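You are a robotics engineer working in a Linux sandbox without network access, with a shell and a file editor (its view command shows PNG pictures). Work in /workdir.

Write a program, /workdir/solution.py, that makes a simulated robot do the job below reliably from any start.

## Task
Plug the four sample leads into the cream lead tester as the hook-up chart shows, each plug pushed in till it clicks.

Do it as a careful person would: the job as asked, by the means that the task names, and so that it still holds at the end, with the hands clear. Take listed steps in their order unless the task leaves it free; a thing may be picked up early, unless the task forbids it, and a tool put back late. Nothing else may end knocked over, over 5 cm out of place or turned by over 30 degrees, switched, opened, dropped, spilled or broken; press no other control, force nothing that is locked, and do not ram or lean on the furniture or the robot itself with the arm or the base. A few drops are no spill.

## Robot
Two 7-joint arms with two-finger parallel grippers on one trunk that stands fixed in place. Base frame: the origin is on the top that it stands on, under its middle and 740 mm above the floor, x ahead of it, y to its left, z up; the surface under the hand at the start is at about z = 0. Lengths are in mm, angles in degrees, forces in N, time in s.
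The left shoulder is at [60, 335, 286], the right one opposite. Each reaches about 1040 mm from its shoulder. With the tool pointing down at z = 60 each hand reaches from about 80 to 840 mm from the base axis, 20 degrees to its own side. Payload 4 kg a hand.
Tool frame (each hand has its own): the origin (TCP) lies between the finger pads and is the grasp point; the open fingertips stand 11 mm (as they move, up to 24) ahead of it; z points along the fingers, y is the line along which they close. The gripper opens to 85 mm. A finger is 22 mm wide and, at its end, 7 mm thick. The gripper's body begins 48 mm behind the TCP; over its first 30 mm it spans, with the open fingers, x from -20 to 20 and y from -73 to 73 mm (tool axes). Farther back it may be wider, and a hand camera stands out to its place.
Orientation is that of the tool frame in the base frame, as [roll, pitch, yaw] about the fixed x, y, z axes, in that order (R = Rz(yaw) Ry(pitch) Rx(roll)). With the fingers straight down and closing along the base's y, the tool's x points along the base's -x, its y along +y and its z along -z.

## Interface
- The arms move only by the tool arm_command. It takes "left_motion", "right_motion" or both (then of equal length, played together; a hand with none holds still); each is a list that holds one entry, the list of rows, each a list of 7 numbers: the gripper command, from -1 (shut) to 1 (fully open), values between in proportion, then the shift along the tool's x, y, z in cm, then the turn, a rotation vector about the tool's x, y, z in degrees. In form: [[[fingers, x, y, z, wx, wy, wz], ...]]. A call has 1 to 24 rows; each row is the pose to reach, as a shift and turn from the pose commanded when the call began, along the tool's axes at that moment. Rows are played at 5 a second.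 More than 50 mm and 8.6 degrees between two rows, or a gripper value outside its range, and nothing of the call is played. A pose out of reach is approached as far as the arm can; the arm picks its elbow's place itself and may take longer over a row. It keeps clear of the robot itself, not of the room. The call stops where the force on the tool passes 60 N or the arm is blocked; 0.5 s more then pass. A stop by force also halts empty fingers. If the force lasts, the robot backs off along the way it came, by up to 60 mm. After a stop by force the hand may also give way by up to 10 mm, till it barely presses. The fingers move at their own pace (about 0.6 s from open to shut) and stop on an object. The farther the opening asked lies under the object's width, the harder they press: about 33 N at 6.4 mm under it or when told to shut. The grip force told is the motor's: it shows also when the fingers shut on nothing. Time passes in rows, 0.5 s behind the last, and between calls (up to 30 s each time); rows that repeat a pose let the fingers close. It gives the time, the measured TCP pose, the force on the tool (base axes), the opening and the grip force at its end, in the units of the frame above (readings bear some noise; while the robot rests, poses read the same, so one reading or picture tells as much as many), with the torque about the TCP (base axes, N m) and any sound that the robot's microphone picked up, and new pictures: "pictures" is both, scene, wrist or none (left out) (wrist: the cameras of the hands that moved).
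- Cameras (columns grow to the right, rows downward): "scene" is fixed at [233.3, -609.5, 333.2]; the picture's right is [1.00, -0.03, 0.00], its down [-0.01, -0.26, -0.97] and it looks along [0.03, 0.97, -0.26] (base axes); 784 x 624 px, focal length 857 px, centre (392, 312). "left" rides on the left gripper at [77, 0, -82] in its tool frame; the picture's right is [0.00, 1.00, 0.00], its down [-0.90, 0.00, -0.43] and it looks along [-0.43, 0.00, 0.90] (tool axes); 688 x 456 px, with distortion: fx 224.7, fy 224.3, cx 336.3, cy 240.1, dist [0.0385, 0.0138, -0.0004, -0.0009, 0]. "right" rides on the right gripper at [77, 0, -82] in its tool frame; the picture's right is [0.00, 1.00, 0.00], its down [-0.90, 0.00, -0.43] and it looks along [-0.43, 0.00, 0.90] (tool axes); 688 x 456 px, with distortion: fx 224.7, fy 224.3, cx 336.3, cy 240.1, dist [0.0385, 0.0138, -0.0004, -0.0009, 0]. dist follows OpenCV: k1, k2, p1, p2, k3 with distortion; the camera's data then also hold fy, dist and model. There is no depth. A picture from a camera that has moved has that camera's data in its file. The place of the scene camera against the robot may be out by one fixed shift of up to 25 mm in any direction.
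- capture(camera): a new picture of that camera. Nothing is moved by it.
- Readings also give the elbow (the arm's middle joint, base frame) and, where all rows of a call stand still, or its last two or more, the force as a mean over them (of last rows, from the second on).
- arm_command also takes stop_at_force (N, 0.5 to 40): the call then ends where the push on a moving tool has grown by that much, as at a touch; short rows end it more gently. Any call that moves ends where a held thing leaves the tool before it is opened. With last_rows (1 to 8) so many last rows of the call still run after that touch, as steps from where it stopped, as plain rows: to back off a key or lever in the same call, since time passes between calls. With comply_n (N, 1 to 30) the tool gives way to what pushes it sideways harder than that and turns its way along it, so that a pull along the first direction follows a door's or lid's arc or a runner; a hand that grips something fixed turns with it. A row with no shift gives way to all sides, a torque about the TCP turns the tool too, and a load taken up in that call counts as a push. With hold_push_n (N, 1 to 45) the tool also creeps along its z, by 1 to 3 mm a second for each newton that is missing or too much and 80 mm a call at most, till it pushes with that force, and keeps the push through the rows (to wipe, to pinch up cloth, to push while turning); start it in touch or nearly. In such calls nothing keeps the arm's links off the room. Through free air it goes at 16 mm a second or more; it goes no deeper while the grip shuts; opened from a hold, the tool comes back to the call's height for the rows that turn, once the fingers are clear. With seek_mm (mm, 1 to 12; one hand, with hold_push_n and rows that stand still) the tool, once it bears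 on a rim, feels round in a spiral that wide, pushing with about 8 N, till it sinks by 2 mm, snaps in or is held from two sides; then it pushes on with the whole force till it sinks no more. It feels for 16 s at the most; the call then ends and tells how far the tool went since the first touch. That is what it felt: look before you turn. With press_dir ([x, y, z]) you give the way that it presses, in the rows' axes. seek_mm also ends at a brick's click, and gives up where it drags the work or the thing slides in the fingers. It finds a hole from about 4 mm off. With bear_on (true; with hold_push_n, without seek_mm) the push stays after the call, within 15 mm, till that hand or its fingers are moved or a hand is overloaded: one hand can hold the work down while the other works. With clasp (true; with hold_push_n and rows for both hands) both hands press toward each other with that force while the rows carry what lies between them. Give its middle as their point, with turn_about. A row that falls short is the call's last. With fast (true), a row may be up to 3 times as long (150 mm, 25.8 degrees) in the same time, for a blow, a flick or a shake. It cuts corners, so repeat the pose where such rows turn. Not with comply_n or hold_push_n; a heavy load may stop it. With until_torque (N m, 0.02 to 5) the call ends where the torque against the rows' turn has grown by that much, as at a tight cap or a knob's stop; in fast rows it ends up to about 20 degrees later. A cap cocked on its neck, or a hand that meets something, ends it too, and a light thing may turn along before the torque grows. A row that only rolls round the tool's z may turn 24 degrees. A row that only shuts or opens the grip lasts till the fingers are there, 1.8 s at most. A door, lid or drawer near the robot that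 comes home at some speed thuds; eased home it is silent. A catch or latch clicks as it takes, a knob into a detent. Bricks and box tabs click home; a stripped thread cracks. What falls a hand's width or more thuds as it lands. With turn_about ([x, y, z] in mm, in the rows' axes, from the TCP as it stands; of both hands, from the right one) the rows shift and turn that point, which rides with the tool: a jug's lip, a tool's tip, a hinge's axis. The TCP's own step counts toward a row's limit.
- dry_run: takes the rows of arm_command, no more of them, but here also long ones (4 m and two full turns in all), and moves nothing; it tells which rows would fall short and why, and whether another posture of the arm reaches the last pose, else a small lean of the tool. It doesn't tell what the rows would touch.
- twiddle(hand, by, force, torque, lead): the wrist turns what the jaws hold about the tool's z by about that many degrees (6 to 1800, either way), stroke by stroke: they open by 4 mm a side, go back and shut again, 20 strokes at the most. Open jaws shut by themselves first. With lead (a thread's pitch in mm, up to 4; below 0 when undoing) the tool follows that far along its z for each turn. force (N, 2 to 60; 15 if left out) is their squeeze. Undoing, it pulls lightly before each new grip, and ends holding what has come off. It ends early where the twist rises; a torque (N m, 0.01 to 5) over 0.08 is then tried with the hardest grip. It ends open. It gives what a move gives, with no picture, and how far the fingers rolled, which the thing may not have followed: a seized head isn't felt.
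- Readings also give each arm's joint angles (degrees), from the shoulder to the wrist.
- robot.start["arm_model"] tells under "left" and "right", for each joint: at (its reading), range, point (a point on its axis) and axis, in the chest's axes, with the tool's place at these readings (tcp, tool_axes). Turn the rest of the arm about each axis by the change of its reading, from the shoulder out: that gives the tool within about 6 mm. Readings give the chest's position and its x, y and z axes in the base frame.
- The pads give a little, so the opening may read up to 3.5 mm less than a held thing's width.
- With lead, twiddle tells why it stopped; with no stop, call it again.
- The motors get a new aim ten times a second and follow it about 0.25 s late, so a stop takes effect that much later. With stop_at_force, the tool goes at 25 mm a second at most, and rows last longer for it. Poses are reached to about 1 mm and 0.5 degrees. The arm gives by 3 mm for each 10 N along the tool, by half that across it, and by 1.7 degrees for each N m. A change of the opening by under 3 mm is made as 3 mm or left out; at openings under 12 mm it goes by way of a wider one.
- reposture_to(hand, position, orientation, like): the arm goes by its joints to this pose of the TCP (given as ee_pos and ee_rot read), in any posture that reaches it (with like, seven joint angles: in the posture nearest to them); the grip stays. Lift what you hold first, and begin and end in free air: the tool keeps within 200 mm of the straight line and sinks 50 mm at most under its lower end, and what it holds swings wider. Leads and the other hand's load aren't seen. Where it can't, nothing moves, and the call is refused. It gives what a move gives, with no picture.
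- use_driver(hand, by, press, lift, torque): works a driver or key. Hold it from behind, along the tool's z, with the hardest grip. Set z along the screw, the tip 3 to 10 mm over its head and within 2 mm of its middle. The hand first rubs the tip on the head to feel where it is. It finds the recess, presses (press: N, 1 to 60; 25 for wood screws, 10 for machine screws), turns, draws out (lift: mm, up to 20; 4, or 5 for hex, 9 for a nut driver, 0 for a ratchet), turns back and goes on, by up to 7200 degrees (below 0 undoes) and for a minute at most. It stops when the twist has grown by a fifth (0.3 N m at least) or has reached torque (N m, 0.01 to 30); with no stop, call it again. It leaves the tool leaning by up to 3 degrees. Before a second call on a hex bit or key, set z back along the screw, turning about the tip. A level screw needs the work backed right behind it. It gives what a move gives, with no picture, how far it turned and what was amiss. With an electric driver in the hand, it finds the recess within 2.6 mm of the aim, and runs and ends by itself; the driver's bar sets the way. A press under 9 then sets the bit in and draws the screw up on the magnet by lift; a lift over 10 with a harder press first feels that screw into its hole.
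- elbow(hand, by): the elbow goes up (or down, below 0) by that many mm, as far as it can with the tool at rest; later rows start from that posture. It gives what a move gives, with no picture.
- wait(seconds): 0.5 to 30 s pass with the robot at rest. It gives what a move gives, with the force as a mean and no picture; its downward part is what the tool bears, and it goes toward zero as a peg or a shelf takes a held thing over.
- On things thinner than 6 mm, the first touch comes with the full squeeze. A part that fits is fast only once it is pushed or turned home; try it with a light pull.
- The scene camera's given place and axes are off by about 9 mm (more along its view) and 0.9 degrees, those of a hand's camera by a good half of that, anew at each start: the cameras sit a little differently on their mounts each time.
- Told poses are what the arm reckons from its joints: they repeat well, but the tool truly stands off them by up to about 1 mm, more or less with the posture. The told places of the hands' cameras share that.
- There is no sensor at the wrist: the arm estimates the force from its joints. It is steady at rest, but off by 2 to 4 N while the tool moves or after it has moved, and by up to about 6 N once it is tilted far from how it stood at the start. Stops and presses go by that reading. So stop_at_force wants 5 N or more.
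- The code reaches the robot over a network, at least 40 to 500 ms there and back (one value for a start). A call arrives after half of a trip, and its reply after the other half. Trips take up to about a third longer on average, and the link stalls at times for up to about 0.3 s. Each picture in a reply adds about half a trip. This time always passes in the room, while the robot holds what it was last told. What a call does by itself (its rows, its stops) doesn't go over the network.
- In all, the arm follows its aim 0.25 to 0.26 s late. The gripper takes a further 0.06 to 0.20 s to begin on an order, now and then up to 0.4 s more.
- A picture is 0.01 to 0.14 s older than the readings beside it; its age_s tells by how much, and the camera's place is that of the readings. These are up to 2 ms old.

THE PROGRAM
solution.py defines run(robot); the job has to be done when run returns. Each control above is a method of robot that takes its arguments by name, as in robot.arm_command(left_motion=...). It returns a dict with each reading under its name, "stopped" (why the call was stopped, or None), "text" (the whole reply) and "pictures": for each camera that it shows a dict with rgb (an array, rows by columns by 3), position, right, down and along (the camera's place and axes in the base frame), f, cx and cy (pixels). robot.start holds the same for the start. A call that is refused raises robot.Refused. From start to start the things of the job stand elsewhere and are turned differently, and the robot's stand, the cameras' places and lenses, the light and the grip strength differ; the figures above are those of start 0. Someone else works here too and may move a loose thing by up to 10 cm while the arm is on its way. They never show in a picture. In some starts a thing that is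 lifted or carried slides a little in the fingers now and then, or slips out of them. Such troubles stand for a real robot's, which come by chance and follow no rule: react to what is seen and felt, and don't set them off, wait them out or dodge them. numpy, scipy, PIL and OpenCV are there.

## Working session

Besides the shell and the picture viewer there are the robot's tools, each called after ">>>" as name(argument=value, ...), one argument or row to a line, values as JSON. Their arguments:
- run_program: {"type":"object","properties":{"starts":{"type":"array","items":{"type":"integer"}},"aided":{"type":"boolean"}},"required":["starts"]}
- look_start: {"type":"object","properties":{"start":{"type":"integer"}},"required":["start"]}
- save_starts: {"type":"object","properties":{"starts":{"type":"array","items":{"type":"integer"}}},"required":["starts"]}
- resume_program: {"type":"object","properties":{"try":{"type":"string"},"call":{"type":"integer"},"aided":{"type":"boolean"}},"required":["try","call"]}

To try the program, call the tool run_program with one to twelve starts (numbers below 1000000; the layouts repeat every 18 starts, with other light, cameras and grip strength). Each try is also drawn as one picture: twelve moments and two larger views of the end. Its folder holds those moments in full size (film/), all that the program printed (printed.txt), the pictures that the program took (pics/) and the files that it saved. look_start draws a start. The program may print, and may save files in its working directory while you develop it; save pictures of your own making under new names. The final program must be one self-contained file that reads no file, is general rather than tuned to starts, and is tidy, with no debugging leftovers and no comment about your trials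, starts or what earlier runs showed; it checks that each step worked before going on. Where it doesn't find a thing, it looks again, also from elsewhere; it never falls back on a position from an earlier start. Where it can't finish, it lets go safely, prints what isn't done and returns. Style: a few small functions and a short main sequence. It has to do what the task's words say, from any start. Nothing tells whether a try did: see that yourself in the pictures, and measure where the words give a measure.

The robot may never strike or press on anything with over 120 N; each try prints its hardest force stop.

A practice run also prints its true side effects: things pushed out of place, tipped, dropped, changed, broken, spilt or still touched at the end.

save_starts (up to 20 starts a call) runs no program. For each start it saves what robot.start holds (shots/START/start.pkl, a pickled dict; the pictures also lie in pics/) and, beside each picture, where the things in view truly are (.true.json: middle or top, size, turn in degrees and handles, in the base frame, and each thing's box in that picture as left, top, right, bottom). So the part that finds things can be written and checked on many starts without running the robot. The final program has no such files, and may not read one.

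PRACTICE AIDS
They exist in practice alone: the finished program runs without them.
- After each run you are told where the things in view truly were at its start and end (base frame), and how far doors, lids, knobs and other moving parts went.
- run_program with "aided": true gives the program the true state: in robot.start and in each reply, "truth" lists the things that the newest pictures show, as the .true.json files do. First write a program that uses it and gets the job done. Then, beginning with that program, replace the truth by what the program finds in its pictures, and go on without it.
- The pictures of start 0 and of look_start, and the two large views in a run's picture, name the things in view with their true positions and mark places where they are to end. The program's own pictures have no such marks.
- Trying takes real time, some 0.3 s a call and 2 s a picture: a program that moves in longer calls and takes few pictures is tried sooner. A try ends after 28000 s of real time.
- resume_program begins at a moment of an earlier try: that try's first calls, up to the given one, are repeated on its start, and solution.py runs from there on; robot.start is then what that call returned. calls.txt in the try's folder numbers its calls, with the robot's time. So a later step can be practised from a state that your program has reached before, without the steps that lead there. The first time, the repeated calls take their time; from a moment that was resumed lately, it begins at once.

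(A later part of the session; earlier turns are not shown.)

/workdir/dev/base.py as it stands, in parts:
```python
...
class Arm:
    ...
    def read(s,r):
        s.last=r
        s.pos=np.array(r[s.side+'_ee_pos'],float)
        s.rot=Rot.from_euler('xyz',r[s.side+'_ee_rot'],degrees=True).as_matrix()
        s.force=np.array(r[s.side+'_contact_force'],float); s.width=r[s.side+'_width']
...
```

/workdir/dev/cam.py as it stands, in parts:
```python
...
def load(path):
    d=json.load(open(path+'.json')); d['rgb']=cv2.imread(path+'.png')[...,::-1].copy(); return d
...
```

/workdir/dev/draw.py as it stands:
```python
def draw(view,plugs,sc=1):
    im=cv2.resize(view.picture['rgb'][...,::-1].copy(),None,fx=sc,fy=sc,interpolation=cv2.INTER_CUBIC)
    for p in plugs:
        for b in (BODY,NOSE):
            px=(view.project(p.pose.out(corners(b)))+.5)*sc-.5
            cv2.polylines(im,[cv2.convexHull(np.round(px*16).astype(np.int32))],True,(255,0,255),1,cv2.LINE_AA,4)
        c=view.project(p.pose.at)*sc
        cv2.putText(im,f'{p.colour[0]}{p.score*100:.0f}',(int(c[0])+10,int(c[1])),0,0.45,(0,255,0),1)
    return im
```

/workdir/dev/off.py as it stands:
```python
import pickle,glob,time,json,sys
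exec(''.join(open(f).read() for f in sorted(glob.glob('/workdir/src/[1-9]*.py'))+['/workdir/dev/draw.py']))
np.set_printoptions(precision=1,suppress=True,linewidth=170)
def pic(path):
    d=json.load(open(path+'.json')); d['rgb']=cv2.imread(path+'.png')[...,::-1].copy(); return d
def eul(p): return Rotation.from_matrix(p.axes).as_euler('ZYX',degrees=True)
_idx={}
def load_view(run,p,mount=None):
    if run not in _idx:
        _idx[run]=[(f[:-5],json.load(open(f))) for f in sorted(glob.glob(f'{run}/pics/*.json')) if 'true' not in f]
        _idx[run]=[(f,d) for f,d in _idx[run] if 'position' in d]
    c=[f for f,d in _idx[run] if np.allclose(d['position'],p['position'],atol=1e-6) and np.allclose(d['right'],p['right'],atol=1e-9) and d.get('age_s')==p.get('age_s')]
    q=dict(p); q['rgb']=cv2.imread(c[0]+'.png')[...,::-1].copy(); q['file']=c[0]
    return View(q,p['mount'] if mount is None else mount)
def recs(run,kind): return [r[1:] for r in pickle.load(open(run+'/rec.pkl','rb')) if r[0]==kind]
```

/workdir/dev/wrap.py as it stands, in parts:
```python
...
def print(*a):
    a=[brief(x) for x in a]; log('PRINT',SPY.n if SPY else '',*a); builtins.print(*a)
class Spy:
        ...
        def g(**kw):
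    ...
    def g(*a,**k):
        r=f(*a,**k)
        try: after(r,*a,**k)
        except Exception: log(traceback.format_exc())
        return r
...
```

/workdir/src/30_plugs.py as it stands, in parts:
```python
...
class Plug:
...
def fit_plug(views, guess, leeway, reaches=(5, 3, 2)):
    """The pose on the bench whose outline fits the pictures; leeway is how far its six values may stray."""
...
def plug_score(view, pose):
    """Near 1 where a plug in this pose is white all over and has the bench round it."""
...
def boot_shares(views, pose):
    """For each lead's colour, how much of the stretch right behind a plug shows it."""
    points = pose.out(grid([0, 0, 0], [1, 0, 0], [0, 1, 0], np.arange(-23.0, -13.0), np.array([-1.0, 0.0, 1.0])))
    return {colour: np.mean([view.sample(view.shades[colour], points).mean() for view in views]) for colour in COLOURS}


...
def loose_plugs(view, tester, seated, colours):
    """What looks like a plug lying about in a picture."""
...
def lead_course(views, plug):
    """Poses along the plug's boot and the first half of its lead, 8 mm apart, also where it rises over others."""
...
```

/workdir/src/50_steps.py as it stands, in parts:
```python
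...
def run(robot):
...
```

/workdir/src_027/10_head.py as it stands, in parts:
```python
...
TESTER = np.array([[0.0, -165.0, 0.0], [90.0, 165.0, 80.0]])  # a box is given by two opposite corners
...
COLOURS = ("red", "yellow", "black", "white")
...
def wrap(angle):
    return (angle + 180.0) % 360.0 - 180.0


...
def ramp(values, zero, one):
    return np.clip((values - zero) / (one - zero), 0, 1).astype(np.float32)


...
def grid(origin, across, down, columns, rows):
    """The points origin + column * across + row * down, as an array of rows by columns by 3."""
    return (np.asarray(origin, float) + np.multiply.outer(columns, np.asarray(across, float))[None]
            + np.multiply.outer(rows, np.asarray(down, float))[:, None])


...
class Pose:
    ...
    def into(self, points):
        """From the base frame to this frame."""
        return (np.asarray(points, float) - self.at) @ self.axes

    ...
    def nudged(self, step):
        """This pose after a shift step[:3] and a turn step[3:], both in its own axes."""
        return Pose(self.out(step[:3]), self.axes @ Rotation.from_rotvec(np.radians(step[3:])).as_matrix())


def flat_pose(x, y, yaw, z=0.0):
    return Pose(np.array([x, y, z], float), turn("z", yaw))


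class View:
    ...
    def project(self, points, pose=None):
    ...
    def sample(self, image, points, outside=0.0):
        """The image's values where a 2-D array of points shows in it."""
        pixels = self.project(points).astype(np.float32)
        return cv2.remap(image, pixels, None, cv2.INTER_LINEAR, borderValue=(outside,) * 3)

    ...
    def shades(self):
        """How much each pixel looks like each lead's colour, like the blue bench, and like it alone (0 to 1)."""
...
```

View /workdir/v/a.png

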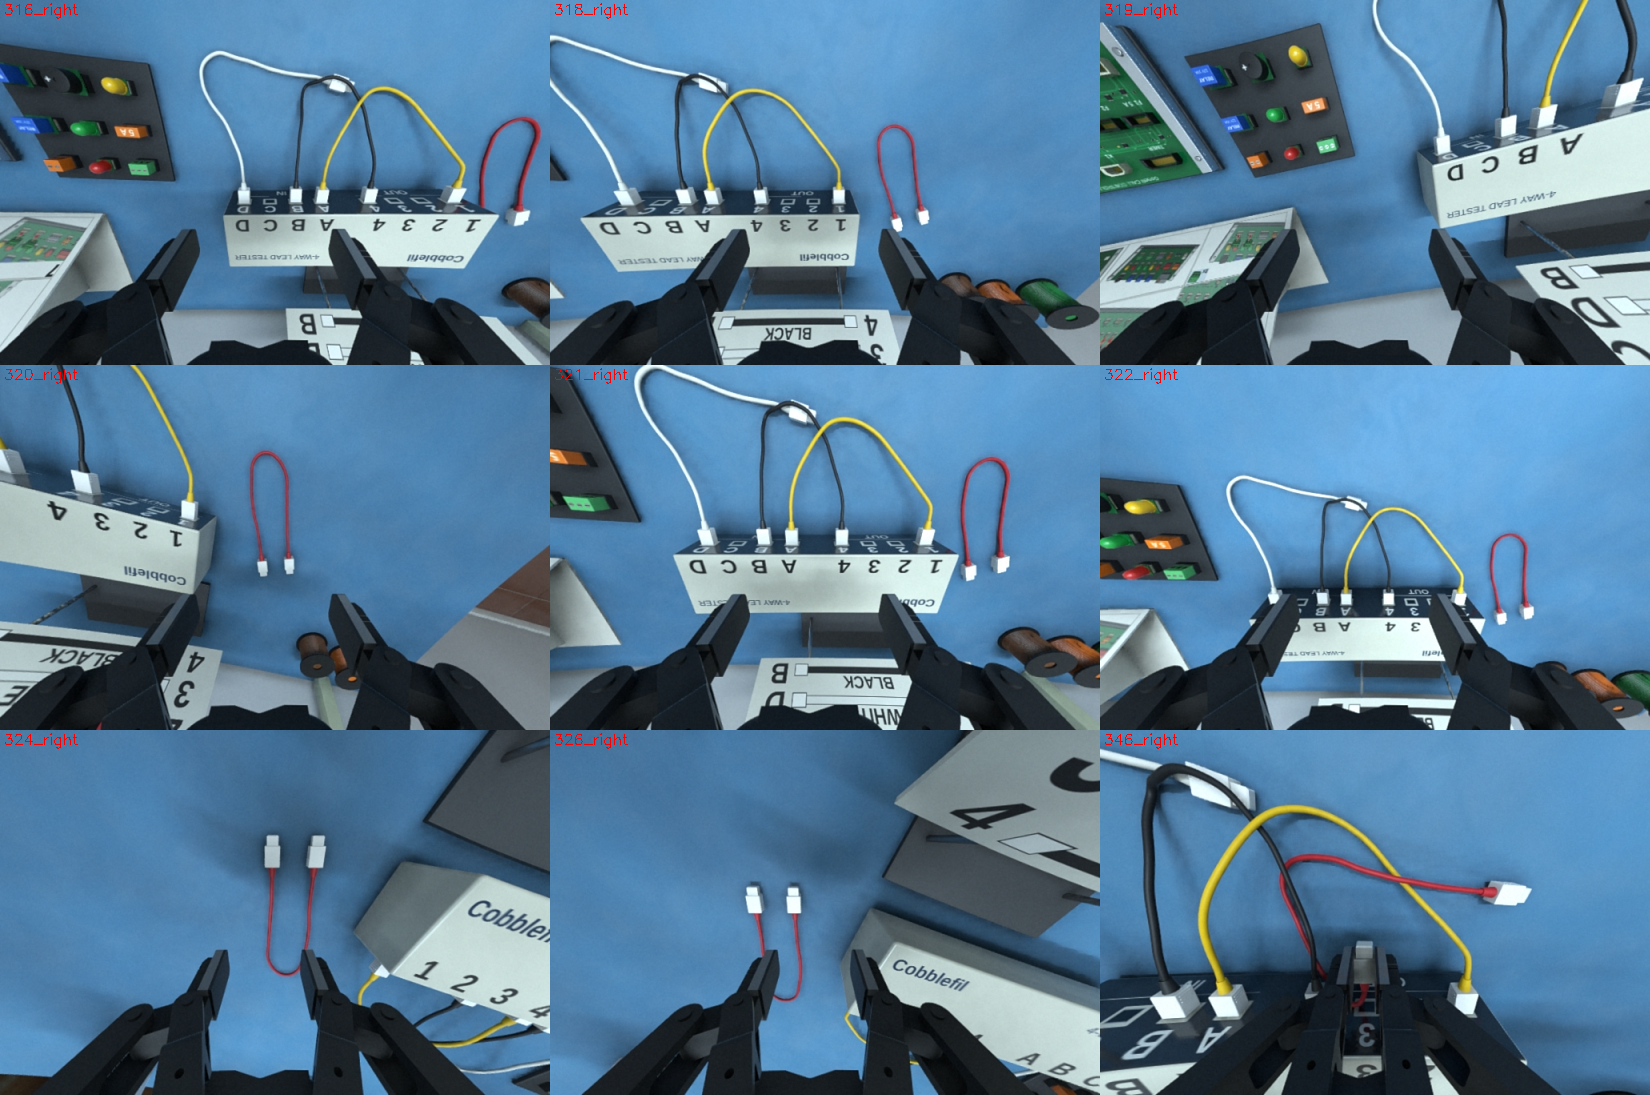

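```bash
cd /workdir && cat > dev/t28.py <<'E'
exec(open('dev/off.py').read())
from multiprocessing import Pool
def behind(views,pose):
    pts=pose.out(grid([0,0,0],[1,0,0],[0,1,0],np.arange(-34.,-25.),np.arange(-5.,6.)))
    return np.mean([view.sample(1-view.shades['bench'],pts,1.0).max(0).mean() for view in views])
def one(run):
    out=[]
    for p,T,seated in recs(run,'loose'):
        if not p.get('truth'): continue
        v=load_view(run,p); T=Pose(*T)
        P=[x for x in p['truth'] if 'plug' in x['name']]
        cols=[c for c in COLOURS if list(seated.values()).count(c)<2]
        for pl in loose_plugs(v,T,seated,cols):
            if pl.score<0.5: continue
            t=min(P,key=lambda x:np.linalg.norm(pl.pose.at-np.array(x['centre'])))
            d=np.linalg.norm((pl.pose.at-np.array(t['centre']))[:2]); dy=abs(wrap(t['yaw']+90-pl.pose.yaw))
            kind='ghost' if d>16 else 'rev' if dy>90 else 'ok'
            out.append((run,p['tag'],kind,pl.colour,t['name'][:3],pl.score,behind([v],pl.pose)))
    return out
runs=sorted(glob.glob('runs/02[2478]_*'))
with Pool() as P: R=sum(P.map(one,runs,1),[])
pickle.dump(R,open('v/t28.pkl','wb'))
for k in ('ok','rev','ghost'):
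    b=np.array([r[6] for r in R if r[2]==k]); print(k,len(b),np.percentile(b,[0,1,3,10,25,50,75,90]).round(2).tolist())
for r in R:
    if r[2]=='rev' and r[5]>.62 or r[2]=='ok' and r[6]<.5: print(r[0][5:],*r[1:5],'%.2f %.2f'%r[5:])
E
nproc; time python3 dev/t28.py | head -90
```

```text
2
Still running in the background as job /tmp/bash_jobs.1000/fbf8560114ed (pid 9331).
```

```bash
cd /tmp/bash_jobs.1000/fbf8560114ed; cat rc 2>/dev/null; cat stdout stderr; ps aux | grep t28 | head -4
```

```text
0
2
ok 3204 [0.0, 0.21, 0.38, 0.79, 1.0, 1.0, 1.0, 1.0]
rev 121 [0.0, 0.0, 0.0, 0.0, 0.2, 0.82, 1.0, 1.0]
ghost 152 [0.0, 0.0, 0.1, 0.42, 0.91, 1.0, 1.0, 1.0]
022_start28 p16 rev black whi 0.88 1.00
022_start28 p16 rev white whi 0.68 0.00
022_start28 p17 ok black bla 1.00 0.48
022_start28 p23 ok black bla 1.00 0.48
022_start28 p24 rev white whi 0.89 0.18
022_start28 p24 rev white whi 0.66 0.00
022_start28 p30 rev black whi 0.86 1.00
022_start28 p30 rev white whi 0.62 0.00
022_start28 p37 rev black whi 0.87 1.00
022_start28 p37 rev white whi 0.65 0.00
022_start28 p38 ok black bla 0.89 0.37
022_start28 p44 rev red whi 0.67 1.00
022_start28 p52 rev white whi 0.84 0.47
022_start28 p52 rev white whi 0.66 0.00
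022_start28 p58 rev white whi 0.67 0.00
022_start29 p16 ok black bla 0.95 0.45
022_start29 p16 ok black bla 0.96 0.46
022_start29 p17 ok black bla 0.98 0.38
022_start29 p17 ok black bla 0.98 0.34
022_start29 p22 ok black bla 0.98 0.44
022_start29 p28 ok black bla 0.95 0.44
022_start29 p28 ok black bla 0.97 0.45
022_start29 p29 ok black bla 0.98 0.42
022_start29 p29 ok black bla 0.98 0.33
022_start29 p34 ok black bla 0.85 0.49
022_start29 p34 rev white red 0.74 1.00
022_start29 p35 ok black bla 0.85 0.21
022_start29 p40 rev white red 0.74 1.00
022_start30 p17 ok black bla 0.99 0.35
022_start30 p17 ok black bla 0.97 0.44
022_start30 p24 ok black bla 0.99 0.50
022_start30 p24 rev black red 0.86 1.00
022_start30 p33 ok black bla 0.99 0.38
022_start30 p33 ok black bla 0.97 0.46
022_start30 p41 ok black bla 0.84 0.34
022_start31 p17 ok black bla 0.98 0.42
022_start31 p23 ok black bla 0.99 0.38
022_start32 p33 ok white yel 0.64 0.28
022_start32 p35 rev white yel 0.81 0.26
022_start32 p38 ok white yel 0.65 0.15
022_start32 p48 ok white yel 0.66 0.15
022_start32 p54 rev white yel 0.79 0.22
022_start32 p57 ok white yel 0.66 0.16
022_start32 p63 rev white yel 0.79 0.22
022_start32 p66 ok white yel 0.63 0.18
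022_start32 p72 rev white yel 0.80 0.22
022_start32 p75 ok white yel 0.64 0.15
022_start32 p81 rev white yel 0.79 0.22
022_start32 p84 ok white yel 0.61 0.14
022_start32 p90 rev white yel 0.79 0.23
022_start32 p93 ok white yel 0.64 0.12
022_start32 p99 rev white yel 0.79 0.24
022_start32 p102 ok white yel 0.68 0.19
022_start33 p22 ok black bla 0.82 0.37
022_start33 p22 ok black bla 0.84 0.42
022_start33 p26 ok black bla 0.87 0.46
022_start33 p27 ok black bla 0.86 0.16
022_start33 p27 ok black bla 0.82 0.26
022_start33 p32 ok black bla 0.83 0.39
022_start33 p32 ok black bla 0.85 0.43
022_start33 p36 ok black bla 0.88 0.45
022_start33 p37 ok black bla 0.87 0.18
022_start33 p37 ok black bla 0.82 0.27
022_start33 p111 rev white whi 0.73 0.13
022_start34 p17 ok black bla 0.96 0.48
022_start34 p17 ok black bla 0.97 0.41
022_start34 p23 ok black bla 0.97 0.35
022_start35 p16 rev white whi 0.75 0.04
022_start35 p24 rev black whi 0.84 1.00
022_start35 p30 rev white whi 0.65 0.22
022_start35 p37 rev white whi 0.74 0.04
022_start35 p44 rev white whi 0.81 0.00
022_start35 p52 rev red whi 0.67 1.00
022_start35 p58 rev white whi 0.71 0.08
022_start36 p17 ok black bla 0.99 0.50
022_start36 p17 ok black bla 0.99 0.49
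022_start36 p25 ok black bla 0.99 0.48
024_start41 p17 ok black bla 0.99 0.46
024_start41 p23 ok black bla 0.99 0.45
024_start41 p52 rev yellow yel 0.96 1.00
024_start41 p76 rev white whi 0.62 0.01
024_start43 p16 rev white red 0.64 1.00
024_start43 p17 rev white red 0.85 0.99
024_start43 p24 ok black bla 0.97 0.48
024_start43 p25 ok white red 0.84 0.23
024_start43 p30 rev white red 0.66 1.00
024_start43 p38 rev white red 0.65 1.00

real	10m0.233s
user	18m59.748s
sys	0m16.899s
agent     9369  0.0  0.0   4320  2668 ?        S    01:49   0:00 grep t28
```

```bash
cd /workdir && cat > dev/t29.py <<'E'
exec(open('dev/off.py').read())
from multiprocessing import Pool
cv2.setNumThreads(1)
XS,YS=np.arange(-44.,45.),np.arange(-6.,7.)
STORE=[]
def settle_plug(views, tester, guess, leeway, colours):
    fits=[]
    for step, doubt in (([0, 0, 0, 0, 0, 0], 0.0), ([7, 0, 0, 0, 0, 180], 0.02), ([0, 0, 1.5, 90, 0, 0], 0.04)):
        pose = fit_plug(views, guess.nudged(step), leeway)
        tail = tester.into(pose.out([-26, 0, 0]))
        pts=pose.out(grid([0,0,0],[1,0,0],[0,1,0],XS,YS))
        prof=np.array([[v.sample(v.shades[c],pts) for c in (*COLOURS,'bench')] for v in views],np.float16)
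        fits.append(dict(pose=(pose.at,pose.axes),base=np.mean([plug_score(v,pose) for v in views])-doubt-((tail > TESTER[0]) & (tail < TESTER[1])).all(),prof=prof))
    STORE.append((fits,colours))
def label(fits,truth):
    P=[x for x in truth if 'plug' in x['name']]
    for f in fits:
        pose=Pose(*f['pose'])
        t=min(P,key=lambda x:np.linalg.norm(pose.at-np.array(x['centre'])))
        d=np.linalg.norm((pose.at-np.array(t['centre']))[:2]); dy=abs(wrap(t['yaw']+90-pose.yaw))
        f['kind']='ghost' if d>16 else 'rev' if dy>90 else 'ok'; f['true']=t['name'].split()[0]; f['dy']=dy; f['d']=d
def one(run):
    out=[]
    for p,T,seated in recs(run,'loose'):
        if not p.get('truth'): continue
        STORE.clear(); v=load_view(run,p)
        loose_plugs(v,Pose(*T),seated,[c for c in COLOURS if list(seated.values()).count(c)<2])
        for fits,cols in STORE:
            if max(f['base'] for f in fits)>.45: label(fits,p['truth']); out.append(('far',run[5:],p['tag'],fits,cols))
    for ps,G,T,col in recs(run,'measure'):
        if not ps[0].get('truth'): continue
        STORE.clear(); V=[load_view(run,p) for p in ps]; G=Pose(*G)
        settle_plug(V,Pose(*T),flat_pose(*G.at[:2],G.yaw,6.0),np.array([9, 9, 4, 30, 10, 20]),[col])
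        fits,cols=STORE[0]; label(fits,[x for p in ps for x in p['truth']]); out.append(('near',run[5:],ps[0]['tag'],fits,cols))
    return out
runs=sorted(glob.glob('runs/02[2478]_*'))
with Pool(2) as P: R=sum(P.map(one,runs,1),[])
pickle.dump(R,open('v/t29.pkl','wb')); print(len(R))
E
OMP_NUM_THREADS=1 OPENBLAS_NUM_THREADS=1 python3 dev/t29.py
```

```text
Still running in the background as job /tmp/bash_jobs.1000/6b32b6e1d25f (pid 9385).
```

```bash
cd /workdir && cat /tmp/bash_jobs.1000/6b32b6e1d25f/stdout /tmp/bash_jobs.1000/6b32b6e1d25f/stderr; cat > dev/t30.py <<'E'
import pickle,numpy as np,sys
from collections import Counter
R=pickle.load(open('v/t29.pkl','rb'))
C=("red","yellow","black","white"); XS,YS=np.arange(-44.,45.),np.arange(-6.,7.)
def seg(p,x0,x1,w): return p[:,:,abs(YS)<=w][...,(XS>=x0)&(XS<x1)]
def old(f,cols):
    p=f['prof'].astype(np.float32); s=dict(zip(C,seg(p,-23,-13,1).mean((0,2,3)))); c=max(cols,key=s.get)
    return f['base']-0.7*max(.6-sum(s.values()),0)-.3*max(.6-s[c],0),c
def new(f,cols,k=.4,m=0.,x0=12,x1=34,w=2):
    sc,c=old(f,cols); p=f['prof'].astype(np.float32)
    back=dict(zip(C,seg(p,-x1,-x0,w).max(2).mean((0,2)))); front=seg(p,x0,x1,w).max(2).mean((0,2))[:4]
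    return sc-k*max(front.max()-back[c]+m,0),c
def ev(fn,show=False,allcols=False):
    out=Counter(); S={}
    for kind,run,tag,fits,cols in R:
        if allcols and kind=='near': cols=C
        res=[fn(f,cols) for f in fits]; i=int(np.argmax([r[0] for r in res])); f=fits[i]; sc,c=res[i]
        k=f['kind'] if f['kind']!='ok' or c==f['true'] else 'col'
        for th in (.5,.7,.8):
            if sc>th: out[kind,k,th]+=1
        if show and k!='ok' and sc>(.72 if kind=='far' else .3): print(kind,run,tag,k,c,f['true'],'%.2f'%sc,[(g['kind'],r[1][0],round(float(r[0]),2)) for g,r in zip(fits,res)])
    return ' '.join(f"{a}/{b}:{out[a,b,.5]},{out[a,b,.7]},{out[a,b,.8]}" for a in ('far','near') for b in ('ok','col','rev','ghost'))
if __name__=='__main__':
    print('old',ev(old)); print('old all',ev(old,allcols=True))
    for k,m,x0,x1,w in ((.4,0,12,34,2),(.6,0,12,34,2),(.4,.2,12,34,2),(.6,.2,12,34,2),(.4,.2,14,40,3),(.6,0,14,30,2),(.4,.3,12,34,2),(.3,.4,12,34,2)):
        print(k,m,x0,x1,w,ev(lambda f,c:new(f,c,k,m,x0,x1,w),allcols=True))
E
python3 dev/t30.py
```

```text
4431
old far/ok:3152,2981,2766 far/col:52,34,26 far/rev:121,72,40 far/ghost:152,19,5 near/ok:351,343,326 near/col:2,2,0 near/rev:5,4,2 near/ghost:0,0,0
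old all far/ok:3152,2981,2766 far/col:52,34,26 far/rev:121,72,40 far/ghost:152,19,5 near/ok:355,345,328 near/col:1,1,1 near/rev:5,3,2 near/ghost:0,0,0
0.4 0 12 34 2 far/ok:3141,2970,2739 far/col:51,32,22 far/rev:96,53,27 far/ghost:115,18,5 near/ok:355,344,326 near/col:1,1,1 near/rev:5,3,2 near/ghost:0,0,0
0.6 0 12 34 2 far/ok:3132,2957,2728 far/col:51,32,22 far/rev:96,50,27 far/ghost:110,16,5 near/ok:355,344,326 near/col:1,1,1 near/rev:5,3,2 near/ghost:0,0,0
0.4 0.2 12 34 2 far/ok:3117,2908,2692 far/col:50,28,15 far/rev:90,43,18 far/ghost:74,7,5 near/ok:355,341,325 near/col:1,1,1 near/rev:4,3,2 near/ghost:0,0,0
0.6 0.2 12 34 2 far/ok:3106,2877,2669 far/col:45,26,11 far/rev:84,43,15 far/ghost:70,7,5 near/ok:353,339,317 near/col:1,1,1 near/rev:4,3,2 near/ghost:0,0,0
0.4 0.2 14 40 3 far/ok:3132,2924,2686 far/col:49,28,16 far/rev:93,44,17 far/ghost:78,10,5 near/ok:355,341,325 near/col:1,1,1 near/rev:4,3,2 near/ghost:0,0,0
0.6 0 14 30 2 far/ok:3124,2953,2729 far/col:49,30,22 far/rev:96,50,26 far/ghost:114,16,5 near/ok:355,344,327 near/col:1,1,1 near/rev:4,3,2 near/ghost:0,0,0
0.4 0.3 12 34 2 far/ok:3110,2872,2655 far/col:49,26,10 far/rev:87,41,14 far/ghost:63,7,5 near/ok:354,338,312 near/col:1,1,1 near/rev:4,2,2 near/ghost:0,0,0
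0.3 0.4 12 34 2 far/ok:3113,2867,2641 far/col:47,24,9 far/rev:86,39,14 far/ghost:58,6,5 near/ok:354,336,312 near/col:1,1,1 near/rev:4,2,2 near/ghost:0,0,0
```

```bash
cd /workdir && cat > dev/t31.py <<'E'
from t30 import *
ev(lambda f,c:new(f,c,.4,.2,12,34,2),show=True,allcols=True)
E
python3 dev/t31.py | awk '{k=$1" "$2" "$4" "$5" "$6; if(!(k in s)){s[k]=1;print}}' | sed "s/[(),']//g" | cut -c1-130
```

```text
far 022_start28 p16 rev black white 0.80 [rev b 0.8 ok w 0.8 rev b 0.79]
far 022_start28 p24 col yellow red 0.93 [ok y 0.93 rev w 0.05 ok y 0.89]
far 022_start30 p24 rev black red 0.78 [rev b 0.78 ok r 0.76 rev w 0.49]
far 022_start31 p46 col red white 0.88 [ok r 0.88 rev w 0.55 ok r 0.79]
far 022_start32 p23 col black white 0.96 [ok b 0.96 rev b -0.14 ok b 0.92]
far 022_start32 p35 rev white yellow 0.77 [rev w 0.77 ok y 0.66 rev w 0.72]
far 022_start33 p23 col yellow red 0.77 [ok y 0.76 rev w -0.14 ok y 0.77]
far 022_start34 p23 col black yellow 0.88 [ok b 0.88 rev w 0.02 ok y 0.86]
far 022_start35 p16 rev white white 0.75 [rev w 0.59 ok w -0.39 rev w 0.75]
far 022_start35 p24 col yellow red 0.89 [ok y 0.89 rev b -0.08 ok y 0.81]
far 022_start35 p24 rev black white 0.76 [rev b 0.76 ok b -0.28 rev b 0.71]
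far 022_start36 p25 col black white 0.84 [ok b 0.84 rev w -0.07 ok b 0.84]
far 024_start41 p52 rev yellow yellow 0.96 [rev y 0.96 ok w -0.11 rev y 0.94]
near 024_start41 p53 rev yellow yellow 0.87 [rev y 0.8 rev b -0.06 rev y 0.87]
near 024_start41 p212 rev white yellow 0.55 [ok y 0.5 rev w 0.55 ok y 0.31]
far 024_start43 p16 col yellow white 0.83 [ok y 0.83 rev b -0.05 ok y 0.75]
far 024_start43 p24 col yellow black 0.77 [ok y 0.77 rev w 0.46 ok y 0.68]
far 024_start44 p28 rev yellow yellow 0.98 [rev y 0.98 rev w 0.11 rev y 0.95]
far 024_start45 p24 col white yellow 0.82 [ok y 0.3 rev w 0.35 ok w 0.82]
far 024_start46 p16 rev white white 0.78 [rev w 0.4 ghost r -0.78 rev w 0.78]
far 024_start46 p24 col yellow red 0.85 [ok y 0.85 rev w -0.08 ok y 0.8]
far 024_start46 p24 rev black white 0.76 [ok r -0.16 rev b 0.76 ok w -0.03]
far 024_start48 p41 rev white black 0.76 [rev w -0.09 ok b 0.64 rev w 0.76]
far 024_start50 p44 rev white yellow 0.77 [rev w 0.77 ok y 0.21 rev w 0.64]
far 024_start51 p23 col black yellow 0.89 [ok b 0.89 rev w 0.07 ok b 0.89]
far 024_start51 p35 col yellow red 0.82 [ok y 0.82 rev w -0.02 ok y 0.77]
far 024_start53 p16 rev black white 0.81 [rev b 0.81 ok r -0.1 rev b 0.8]
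far 027_start59 p39 col yellow red 0.73 [ok y 0.73 rev r -0.34 ok r 0.4]
far 027_start59 p51 ghost red red 0.97 [ghost r 0.97 ghost w 0.1 ok r 0.91]
far 027_start61 p16 col yellow white 0.74 [ok w 0.67 rev b -0.33 ok y 0.74]
far 027_start61 p64 rev yellow white 0.74 [rev y 0.71 ok w 0.01 rev y 0.74]
far 027_start61 p347 ghost white white 0.73 [ghost w 0.69 ghost w 0.12 ghost w 0.73]
near 027_start61 p228 rev white white 0.44 [ok w 0.2 rev w 0.44 ok w 0.24]
far 027_start62 p30 rev yellow yellow 0.95 [rev y 0.95 rev w 0.07 ok y 0.93]
near 027_start62 p32 rev yellow yellow 0.93 [ok y 0.88 rev b 0.04 rev y 0.93]
far 027_start68 p24 col black white 0.95 [ok b 0.95 rev b 0.79 ok b 0.91]
far 027_start68 p38 rev white yellow 0.81 [rev w 0.81 ok y 0.75 rev w 0.74]
far 027_start68 p38 col white yellow 0.75 [ok w 0.75 rev w -0.22 ok w 0.69]
far 027_start69 p23 col yellow red 0.79 [ok y 0.79 rev w -0.38 ok w 0.65]
far 027_start69 p56 ghost white white 0.75 [ghost w 0.75 ghost r -1.05 ghost w 0.73]
far 027_start70 p24 col black yellow 0.93 [ok b 0.93 rev w -0.06 ok y 0.88]
far 027_start77 p63 ghost red red 0.89 [ghost r 0.89 ghost w 0.33 ghost r 0.72]
near 027_start77 p59 col yellow red 0.91 [ok y 0.91 rev w 0.08 ok y 0.76]
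far 028_start61 p2 col yellow white 0.78 [ok y 0.78 rev w -0.27 ok y 0.72]
far 028_start61 p20 col white yellow 0.77 [ok w 0.22 rev w -0.24 ok w 0.77]
far 028_start61 p39 rev white white 0.81 [rev w 0.81 ok w -0.22 rev w 0.68]
far 028_start61 p56 rev red red 0.94 [rev r 0.94 ok w 0.5 rev w 0.74]
```

```bash
cd /workdir && grep -h "  grasp" runs/02[478]_*/log.txt | grep -o "\] [0-9]* " | tr -d '] ' | sort -n | uniq -c | tr '\n' ';'; echo; cat > dev/t31.py <<'E'
from t30 import *
def v2(f,cols,k,m,x0,x1):
    sc,c=old(f,cols); p=f['prof'].astype(np.float32)
    back=dict(zip(C,seg(p,-x1,-x0,1).mean((0,2,3)))); front=seg(p,x0,x1,1).mean((0,2,3))[:4]
    return sc-k*max(front.max()-back[c]+m,0),c
def v3(f,cols,k,m,x0,x1):
    p=f['prof'].astype(np.float32); s=dict(zip(C,seg(p,-x1,-x0,1).mean((0,2,3)))); c=max(cols,key=s.get); front=seg(p,x0,x1,1).mean((0,2,3))[:4]
    return f['base']-0.7*max(.6-sum(s.values()),0)-.3*max(.6-s[c],0)-k*max(front.max()-s[c]+m,0),c
for a in ((.4,.1,13,34),(.5,.1,13,34),(.4,.2,13,34),(.5,.2,13,30),(.5,.1,13,23)):
    print('v2',a,ev(lambda f,c:v2(f,c,*a),allcols=True))
    print('v3',a,ev(lambda f,c:v3(f,c,*a),allcols=True))
E
python3 dev/t31.py
```

```text
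     14 1;      1 2;    104 15;      6 18;      9 22;    195 27;
v2 (0.4, 0.1, 13, 34) far/ok:3120,2927,2695 far/col:49,27,14 far/rev:89,48,24 far/ghost:95,7,5 near/ok:354,344,323 near/col:1,1,1 near/rev:5,3,2 near/ghost:0,0,0
v3 (0.4, 0.1, 13, 34) far/ok:3097,2862,2644 far/col:43,30,15 far/rev:82,43,23 far/ghost:84,7,4 near/ok:354,341,322 near/col:1,1,1 near/rev:4,2,2 near/ghost:0,0,0
v2 (0.5, 0.1, 13, 34) far/ok:3117,2913,2689 far/col:47,25,13 far/rev:90,49,23 far/ghost:93,7,4 near/ok:353,342,321 near/col:1,1,1 near/rev:6,4,2 near/ghost:0,0,0
v3 (0.5, 0.1, 13, 34) far/ok:3085,2858,2642 far/col:43,29,14 far/rev:81,43,22 far/ghost:82,7,4 near/ok:353,339,320 near/col:1,1,1 near/rev:5,3,2 near/ghost:0,0,0
v2 (0.4, 0.2, 13, 34) far/ok:3112,2893,2660 far/col:49,25,10 far/rev:89,49,22 far/ghost:78,7,4 near/ok:354,341,314 near/col:1,1,1 near/rev:5,3,2 near/ghost:0,0,0
v3 (0.4, 0.2, 13, 34) far/ok:3081,2844,2610 far/col:42,28,10 far/rev:82,43,22 far/ghost:69,7,4 near/ok:353,339,314 near/col:1,1,1 near/rev:4,2,2 near/ghost:0,0,0
v2 (0.5, 0.2, 13, 30) far/ok:3088,2860,2638 far/col:44,21,8 far/rev:90,50,21 far/ghost:74,7,4 near/ok:352,339,312 near/col:1,1,1 near/rev:6,3,2 near/ghost:0,0,0
v3 (0.5, 0.2, 13, 30) far/ok:3063,2841,2623 far/col:39,23,10 far/rev:85,50,21 far/ghost:71,6,4 near/ok:351,337,312 near/col:2,2,0 near/rev:5,2,2 near/ghost:0,0,0
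v2 (0.5, 0.1, 13, 23) far/ok:3090,2879,2631 far/col:48,28,12 far/rev:87,48,24 far/ghost:84,9,2 near/ok:352,337,296 near/col:1,1,0 near/rev:6,4,2 near/ghost:0,0,0
v3 (0.5, 0.1, 13, 23) far/ok:3090,2879,2631 far/col:48,28,12 far/rev:87,48,24 far/ghost:84,9,2 near/ok:352,337,296 near/col:1,1,0 near/rev:6,4,2 near/ghost:0,0,0
```

```bash
cd /workdir && grep "  grasp" runs/02[478]_*/log.txt | grep "entry" | sed 's/.*runs\///; s/\/log.txt: *grasp//' | awk '{s=$0; sub(/.*entry \[[^]]*\] /,"",s); split(s,a," "); if(a[1]<10) print $1,$2,$4,"len",a[1]}'; cat > dev/t31.py <<'E'
from t30 import *
for kind,run,tag,fits,cols in R:
    if kind!='near': continue
    res=[new(f,C,.4,.2) for f in fits]; i=int(np.argmax([r[0] for r in res])); o=[old(f,cols) for f in fits]; j=int(np.argmax([r[0] for r in o]))
    if fits[i]['kind']!='ok' or fits[j]['kind']!='ok' or res[i][1]!=fits[i]['true'] or cols[0]!=fits[i]['true']:
        print(run,tag,cols[0],'true',fits[i]['true'],'| old',fits[j]['kind'],'%.2f'%o[j][0],'| new',fits[i]['kind'],res[i][1],'%.2f'%res[i][0])
E
python3 dev/t31.py
```

```text
024_start41 0 SQ len 024_start41
024_start41 1 SQ len 024_start41
024_start41 2 SQ len 024_start41
024_start41 3 SQ len 024_start41
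024_start41 4 SQ len 024_start41
024_start41 5 SQ len 024_start41
024_start41 6 SQ len 024_start41
024_start41 7 SQ len 024_start41
024_start41 8 SQ len 024_start41
024_start41 9 SQ len 024_start41
024_start41 10 SQ len 024_start41
024_start41 11 SQ len 024_start41
024_start41 12 SQ len 024_start41
024_start41 13 SQ len 024_start41
024_start41 14 SQ len 024_start41
024_start41 15 SQ len 024_start41
024_start41 16 TUG len 024_start41
024_start41 17 SQ len 024_start41
024_start41 18 TUG len 024_start41
024_start41 19 TUG len 024_start41
024_start41 20 TUG len 024_start41
024_start41 21 SQ len 024_start41
024_start41 22 TUG len 024_start41
024_start41 23 TUG len 024_start41
024_start41 24 TUG len 024_start41
024_start41 25 TUG len 024_start41
024_start41 26 TUG len 024_start41
024_start41 27 TUG len 024_start41
024_start41 28 TUG len 024_start41
024_start41 29 TUG len 024_start41
024_start41 30 TUG len 024_start41
024_start41 31 TUG len 024_start41
024_start41 32 TUG len 024_start41
024_start41 33 TUG len 024_start41
024_start41 34 TUG len 024_start41
024_start41 35 TUG len 024_start41
024_start41 36 TUG len 024_start41
024_start41 37 TUG len 024_start41
024_start41 38 SQ len 024_start41
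024_start41 39 TUG len 024_start41
024_start41 40 SQ len 024_start41
024_start41 41 SQ len 024_start41
024_start43 0 SQ len 024_start43
024_start43 1 SQ len 024_start43
024_start43 2 SQ len 024_start43
024_start43 3 SQ len 024_start43
024_start43 4 SQ len 024_start43
024_start43 5 TUG len 024_start43
024_start43 6 SQ len 024_start43
024_start43 7 SQ len 024_start43
024_start43 8 SQ len 024_start43
024_start44 0 SQ len 024_start44
024_start44 1 SQ len 024_start44
024_start44 2 SQ len 024_start44
024_start44 3 SQ len 024_start44
024_start44 4 SQ len 024_start44
024_start44 5 SQ len 024_start44
024_start44 6 SQ len 024_start44
024_start44 7 SQ len 024_start44
024_start44 8 SQ len 024_start44
024_start45 0 SQ len 024_start45
024_start45 1 SQ len 024_start45
024_start45 2 SQ len 024_start45
024_start45 3 SQ len 024_start45
024_start45 4 TUG len 024_start45
024_start45 5 SQ len 024_start45
024_start45 6 SQ len 024_start45
024_start45 7 SQ len 024_start45
024_start45 8 SQ len 024_start45
024_start46 0 SQ len 024_start46
024_start46 1 SQ len 024_start46
024_start46 2 SQ len 024_start46
024_start46 3 SQ len 024_start46
024_start46 4 SQ len 024_start46
024_start46 5 SQ len 024_start46
024_start46 6 TUG len 024_start46
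024_start46 7 SQ len 024_start46
024_start46 8 SQ len 024_start46
024_start48 0 SQ len 024_start48
024_start48 1 SQ len 024_start48
024_start48 2 SQ len 024_start48
024_start48 3 SQ len 024_start48
024_start48 4 TUG len 024_start48
024_start48 5 SQ len 024_start48
024_start48 6 SQ len 024_start48
024_start48 7 SQ len 024_start48
024_start48 8 SQ len 024_start48
024_start50 0 SQ len 024_start50
024_start50 1 SQ len 024_start50
024_start50 2 TUG len 024_start50
024_start50 3 TUG len 024_start50
024_start50 4 SQ len 024_start50
024_start50 5 TUG len 024_start50
024_start50 6 SQ len 024_start50
024_start50 7 SQ len 024_start50
024_start50 8 SQ len 024_start50
024_start50 9 SQ len 024_start50
024_start50 10 TUG len 024_start50
024_start50 11 SQ len 024_start50
024_start50 12 SQ len 024_start50
024_start51 0 SQ len 024_start51
024_start51 1 SQ len 024_start51
024_start51 2 SQ len 024_start51
024_start51 3 SQ len 024_start51
024_start51 4 SQ len 024_start51
024_start51 5 SQ len 024_start51
024_start51 6 SQ len 024_start51
024_start51 7 TUG len 024_start51
024_start51 8 SQ len 024_start51
024_start51 9 SQ len 024_start51
024_start51 10 SQ len 024_start51
024_start53 0 SQ len 024_start53
024_start53 1 SQ len 024_start53
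024_start53 2 SQ len 024_start53
024_start53 3 SQ len 024_start53
024_start53 4 SQ len 024_start53
024_start53 5 SQ len 024_start53
024_start53 6 SQ len 024_start53
024_start53 7 TUG len 024_start53
024_start53 8 SQ len 024_start53
024_start53 9 SQ len 024_start53
024_start55 0 SQ len 024_start55
024_start55 1 SQ len 024_start55
024_start55 2 SQ len 024_start55
024_start55 3 SQ len 024_start55
024_start55 4 SQ len 024_start55
024_start55 5 SQ len 024_start55
024_start55 6 SQ len 024_start55
024_start55 7 SQ len 024_start55
027_start61 0 SQ len 1
027_start61 15 SQ len 2
027_start61 18 SQ len 1
027_start61 19 SQ len 1
027_start61 20 TUG len 1
027_start61 21 TUG len 1
027_start61 22 SQ len 1
027_start61 23 TUG len 1
027_start61 24 SQ len 1
027_start61 25 SQ len 1
027_start61 26 TUG len 1
027_start61 27 TUG len 1
027_start61 28 SQ len 1
027_start61 29 SQ len 1
028_start61 5 SQ len 1
022_start32 p58 white true yellow | old ok 0.49 | new ok yellow 0.67
022_start32 p67 white true yellow | old ok 0.49 | new ok yellow 0.67
022_start32 p76 white true yellow | old ok 0.49 | new ok yellow 0.67
022_start32 p85 yellow true white | old ok 0.75 | new ok white 0.93
022_start32 p94 yellow true white | old ok 0.75 | new ok white 0.93
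024_start41 p53 yellow true yellow | old rev 0.87 | new rev yellow 0.87
024_start41 p212 yellow true yellow | old ok 0.61 | new rev white 0.55
027_start61 p228 white true white | old rev 0.55 | new rev white 0.44
027_start61 p254 white true white | old rev 0.73 | new rev white 0.73
027_start61 p290 white true white | old rev 0.02 | new rev white 0.02
027_start61 p300 white true white | old rev -0.07 | new rev white -0.07
027_start61 p307 white true white | old rev 0.02 | new rev white 0.02
027_start61 p317 white true white | old rev 0.02 | new rev white 0.02
027_start61 p324 white true white | old rev 0.02 | new rev white 0.02
027_start61 p331 white true white | old rev 0.06 | new rev white 0.06
027_start61 p338 white true white | old rev 0.06 | new rev white 0.06
027_start61 p348 white true white | old rev -0.03 | new rev white -0.03
027_start62 p32 yellow true yellow | old rev 0.93 | new rev yellow 0.93
027_start77 p59 red true red | old ok 0.84 | new ok yellow 0.91
027_start77 p65 red true red | old ghost -0.18 | new ghost white -0.03
027_start77 p78 red true red | old ok 0.15 | new ok white 0.26
028_start61 p51 white true red | old rev 0.76 | new ok red 0.86
```

```bash
cd /workdir && cat > dev/t32.py <<'E'
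exec(open('dev/off.py').read())
ims=[]
for run,i in (('runs/027_start61',0),('runs/027_start61',15),('runs/027_start61',18)):
    ps,P,col,S=recs(run,'grasp')[i]; V=[load_view(run,p) for p in ps]; pl=Plug(Pose(*P),col,1); v=V[2]
    print(run,i,col,len(lead_course(V,pl)),{k:round(float(x),2) for k,x in boot_shares(V,pl.pose).items()})
    pts=pl.pose.out(grid([0,0,0],[1,0,0],[0,1,0],np.array([-18.,-30,-40]),np.arange(-6.,7.,2)))
    if i==0: print(v.sample(v.rgb,pts).transpose(1,0,2).astype(int).tolist())
    x,y=v.project(pl.pose.at).astype(int); w=np.s_[max(y-70,0):y+130,max(x-110,0):x+110]
    im=v.rgb[...,::-1].astype(np.uint8).copy()
    cv2.arrowedLine(im,tuple(v.project(pl.pose.out([-10,0,0])).astype(int)),tuple(v.project(pl.pose.out([18,0,0])).astype(int)),(0,0,255),1)
    g=lambda s: cv2.cvtColor((255*s).astype(np.uint8),cv2.COLOR_GRAY2BGR)
    ims.append(np.hstack([cv2.resize(a[w],(330,300)) for a in (im,g(v.shades[col]),g(v.shades['bench']))]))
cv2.imwrite('v/a.png',np.vstack(ims))
E
python3 dev/t32.py
```

```text
runs/027_start61 0 black 1 {'red': 0.0, 'yellow': 0.0, 'black': 0.57, 'white': 0.07}
[[[54, 93, 128], [56, 89, 119], [28, 42, 52], [54, 62, 69], [23, 35, 46], [37, 60, 82], [41, 71, 99]], [[62, 108, 146], [60, 102, 139], [44, 71, 94], [43, 52, 62], [28, 46, 63], [46, 78, 108], [52, 90, 124]], [[69, 114, 154], [68, 112, 151], [58, 88, 114], [50, 59, 69], [36, 57, 75], [62, 97, 131], [64, 104, 141]]]
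runs/027_start61 15 white 2 {'red': 0.0, 'yellow': 0.0, 'black': 0.0, 'white': 0.81}
runs/027_start61 18 white 1 {'red': 0.0, 'yellow': 0.0, 'black': 0.0, 'white': 0.76}
```

View /workdir/v/a.png

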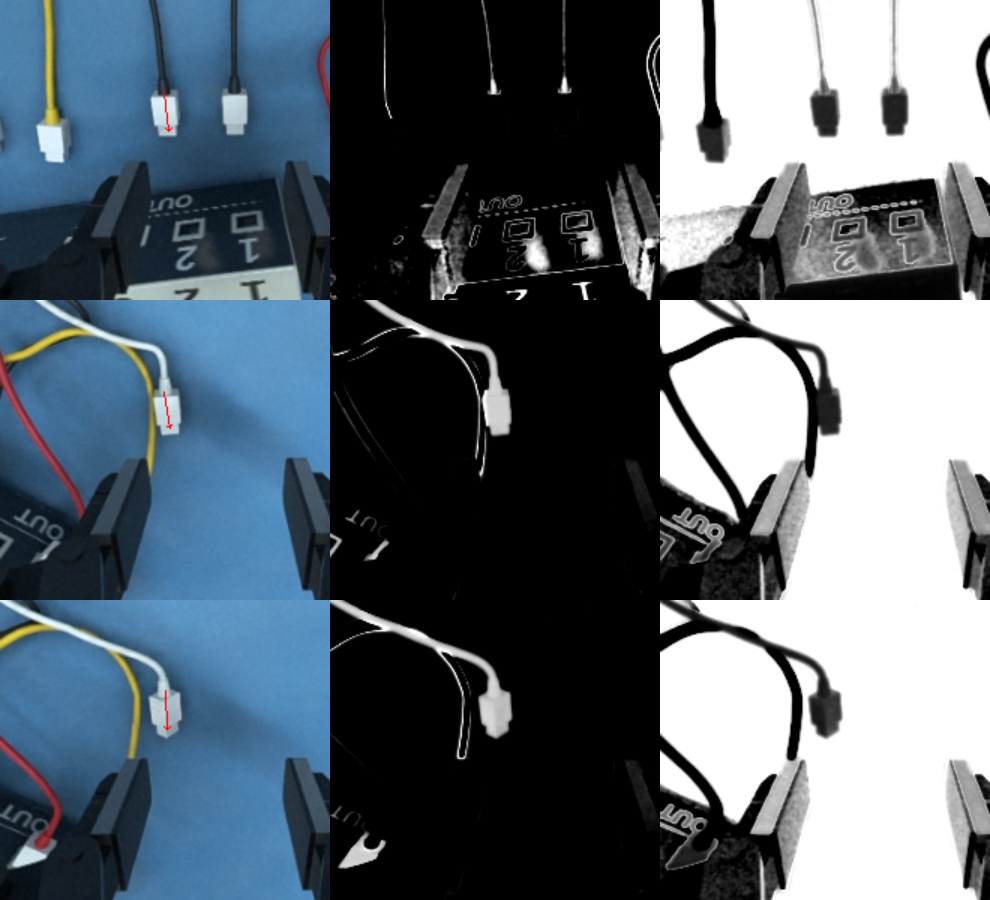

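```bash
cd /workdir && cat > dev/t32.py <<'E'
exec(open('dev/off.py').read())
def black2(v):
    red, green, blue = np.moveaxis(cv2.GaussianBlur(v.rgb, (0, 0), 0.6) + 1, -1, 0)
    bluish = (blue > 1.3 * red) & (blue > 70)
    level, tint = np.median(green[bluish]), np.median((red / blue)[bluish])
    nearby = cv2.medianBlur(np.uint8(200 * np.clip(red / blue, tint - 0.08, tint + 0.08)), 41) / 200
    warm = ramp(blue / red, 0.8, 0.6); bright = ramp(green / level, 0.55, 0.8)
    return ramp(red/blue-nearby,0.06,0.2)*(1-bright)*(1-warm)*ramp(red/level,0.85,0.65),tint,level
rows=[]
for run in sorted(glob.glob('runs/02[47]_*')):
    g=[r for r in recs(run,'grasp') if r[2]=='black']
    if not g: continue
    ps,P,col,S=g[-1]; V=[load_view(run,p) for p in ps]; pl=Plug(Pose(*P),col,1); v=V[-1]
    b,tint,level=black2(v); pts=pl.pose.out(grid([0,0,-1],[1,0,0],[0,1,0],np.arange(-34.,-24),np.arange(-5.,6.)))
    o,n=v.sample(v.shades['black'],pts).max(0).mean(),v.sample(b,pts).max(0).mean()
    x,y=v.project(pl.pose.at).astype(int); w=np.s_[max(y-150,0):y+50,max(x-110,0):x+110]
    gg=lambda s: cv2.cvtColor((255*s).astype(np.uint8),cv2.COLOR_GRAY2BGR)
    rows.append((tint,level,o,n,run,np.hstack([cv2.resize(a[w],(220,200)) for a in (v.rgb[...,::-1].astype(np.uint8),gg(v.shades['black']),gg(b))])))
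rows.sort(key=lambda r:r[0])
print('; '.join('%.2f %.0f %.2f>%.2f'%r[:4] for r in rows))
sel=[rows[i][5] for i in np.linspace(0,len(rows)-1,8).astype(int)]
cv2.imwrite('v/a.png',np.hstack([np.vstack(sel[:4]),np.vstack(sel[4:])]))
E
python3 dev/t32.py
```

```text
0.51 122 0.74>0.99; 0.52 135 0.73>0.96; 0.52 135 0.74>0.99; 0.53 126 0.80>1.00; 0.55 109 1.00>1.00; 0.55 119 0.83>0.95; 0.55 133 0.99>1.00; 0.55 112 0.99>1.00; 0.56 165 1.00>1.00; 0.57 135 0.98>1.00; 0.57 120 0.86>0.99; 0.57 150 1.00>1.00; 0.58 167 1.00>1.00; 0.59 118 1.00>1.00; 0.59 136 1.00>1.00; 0.60 148 1.00>1.00; 0.60 137 1.00>1.00; 0.60 108 1.00>1.00; 0.61 128 1.00>1.00; 0.61 147 1.00>1.00
```

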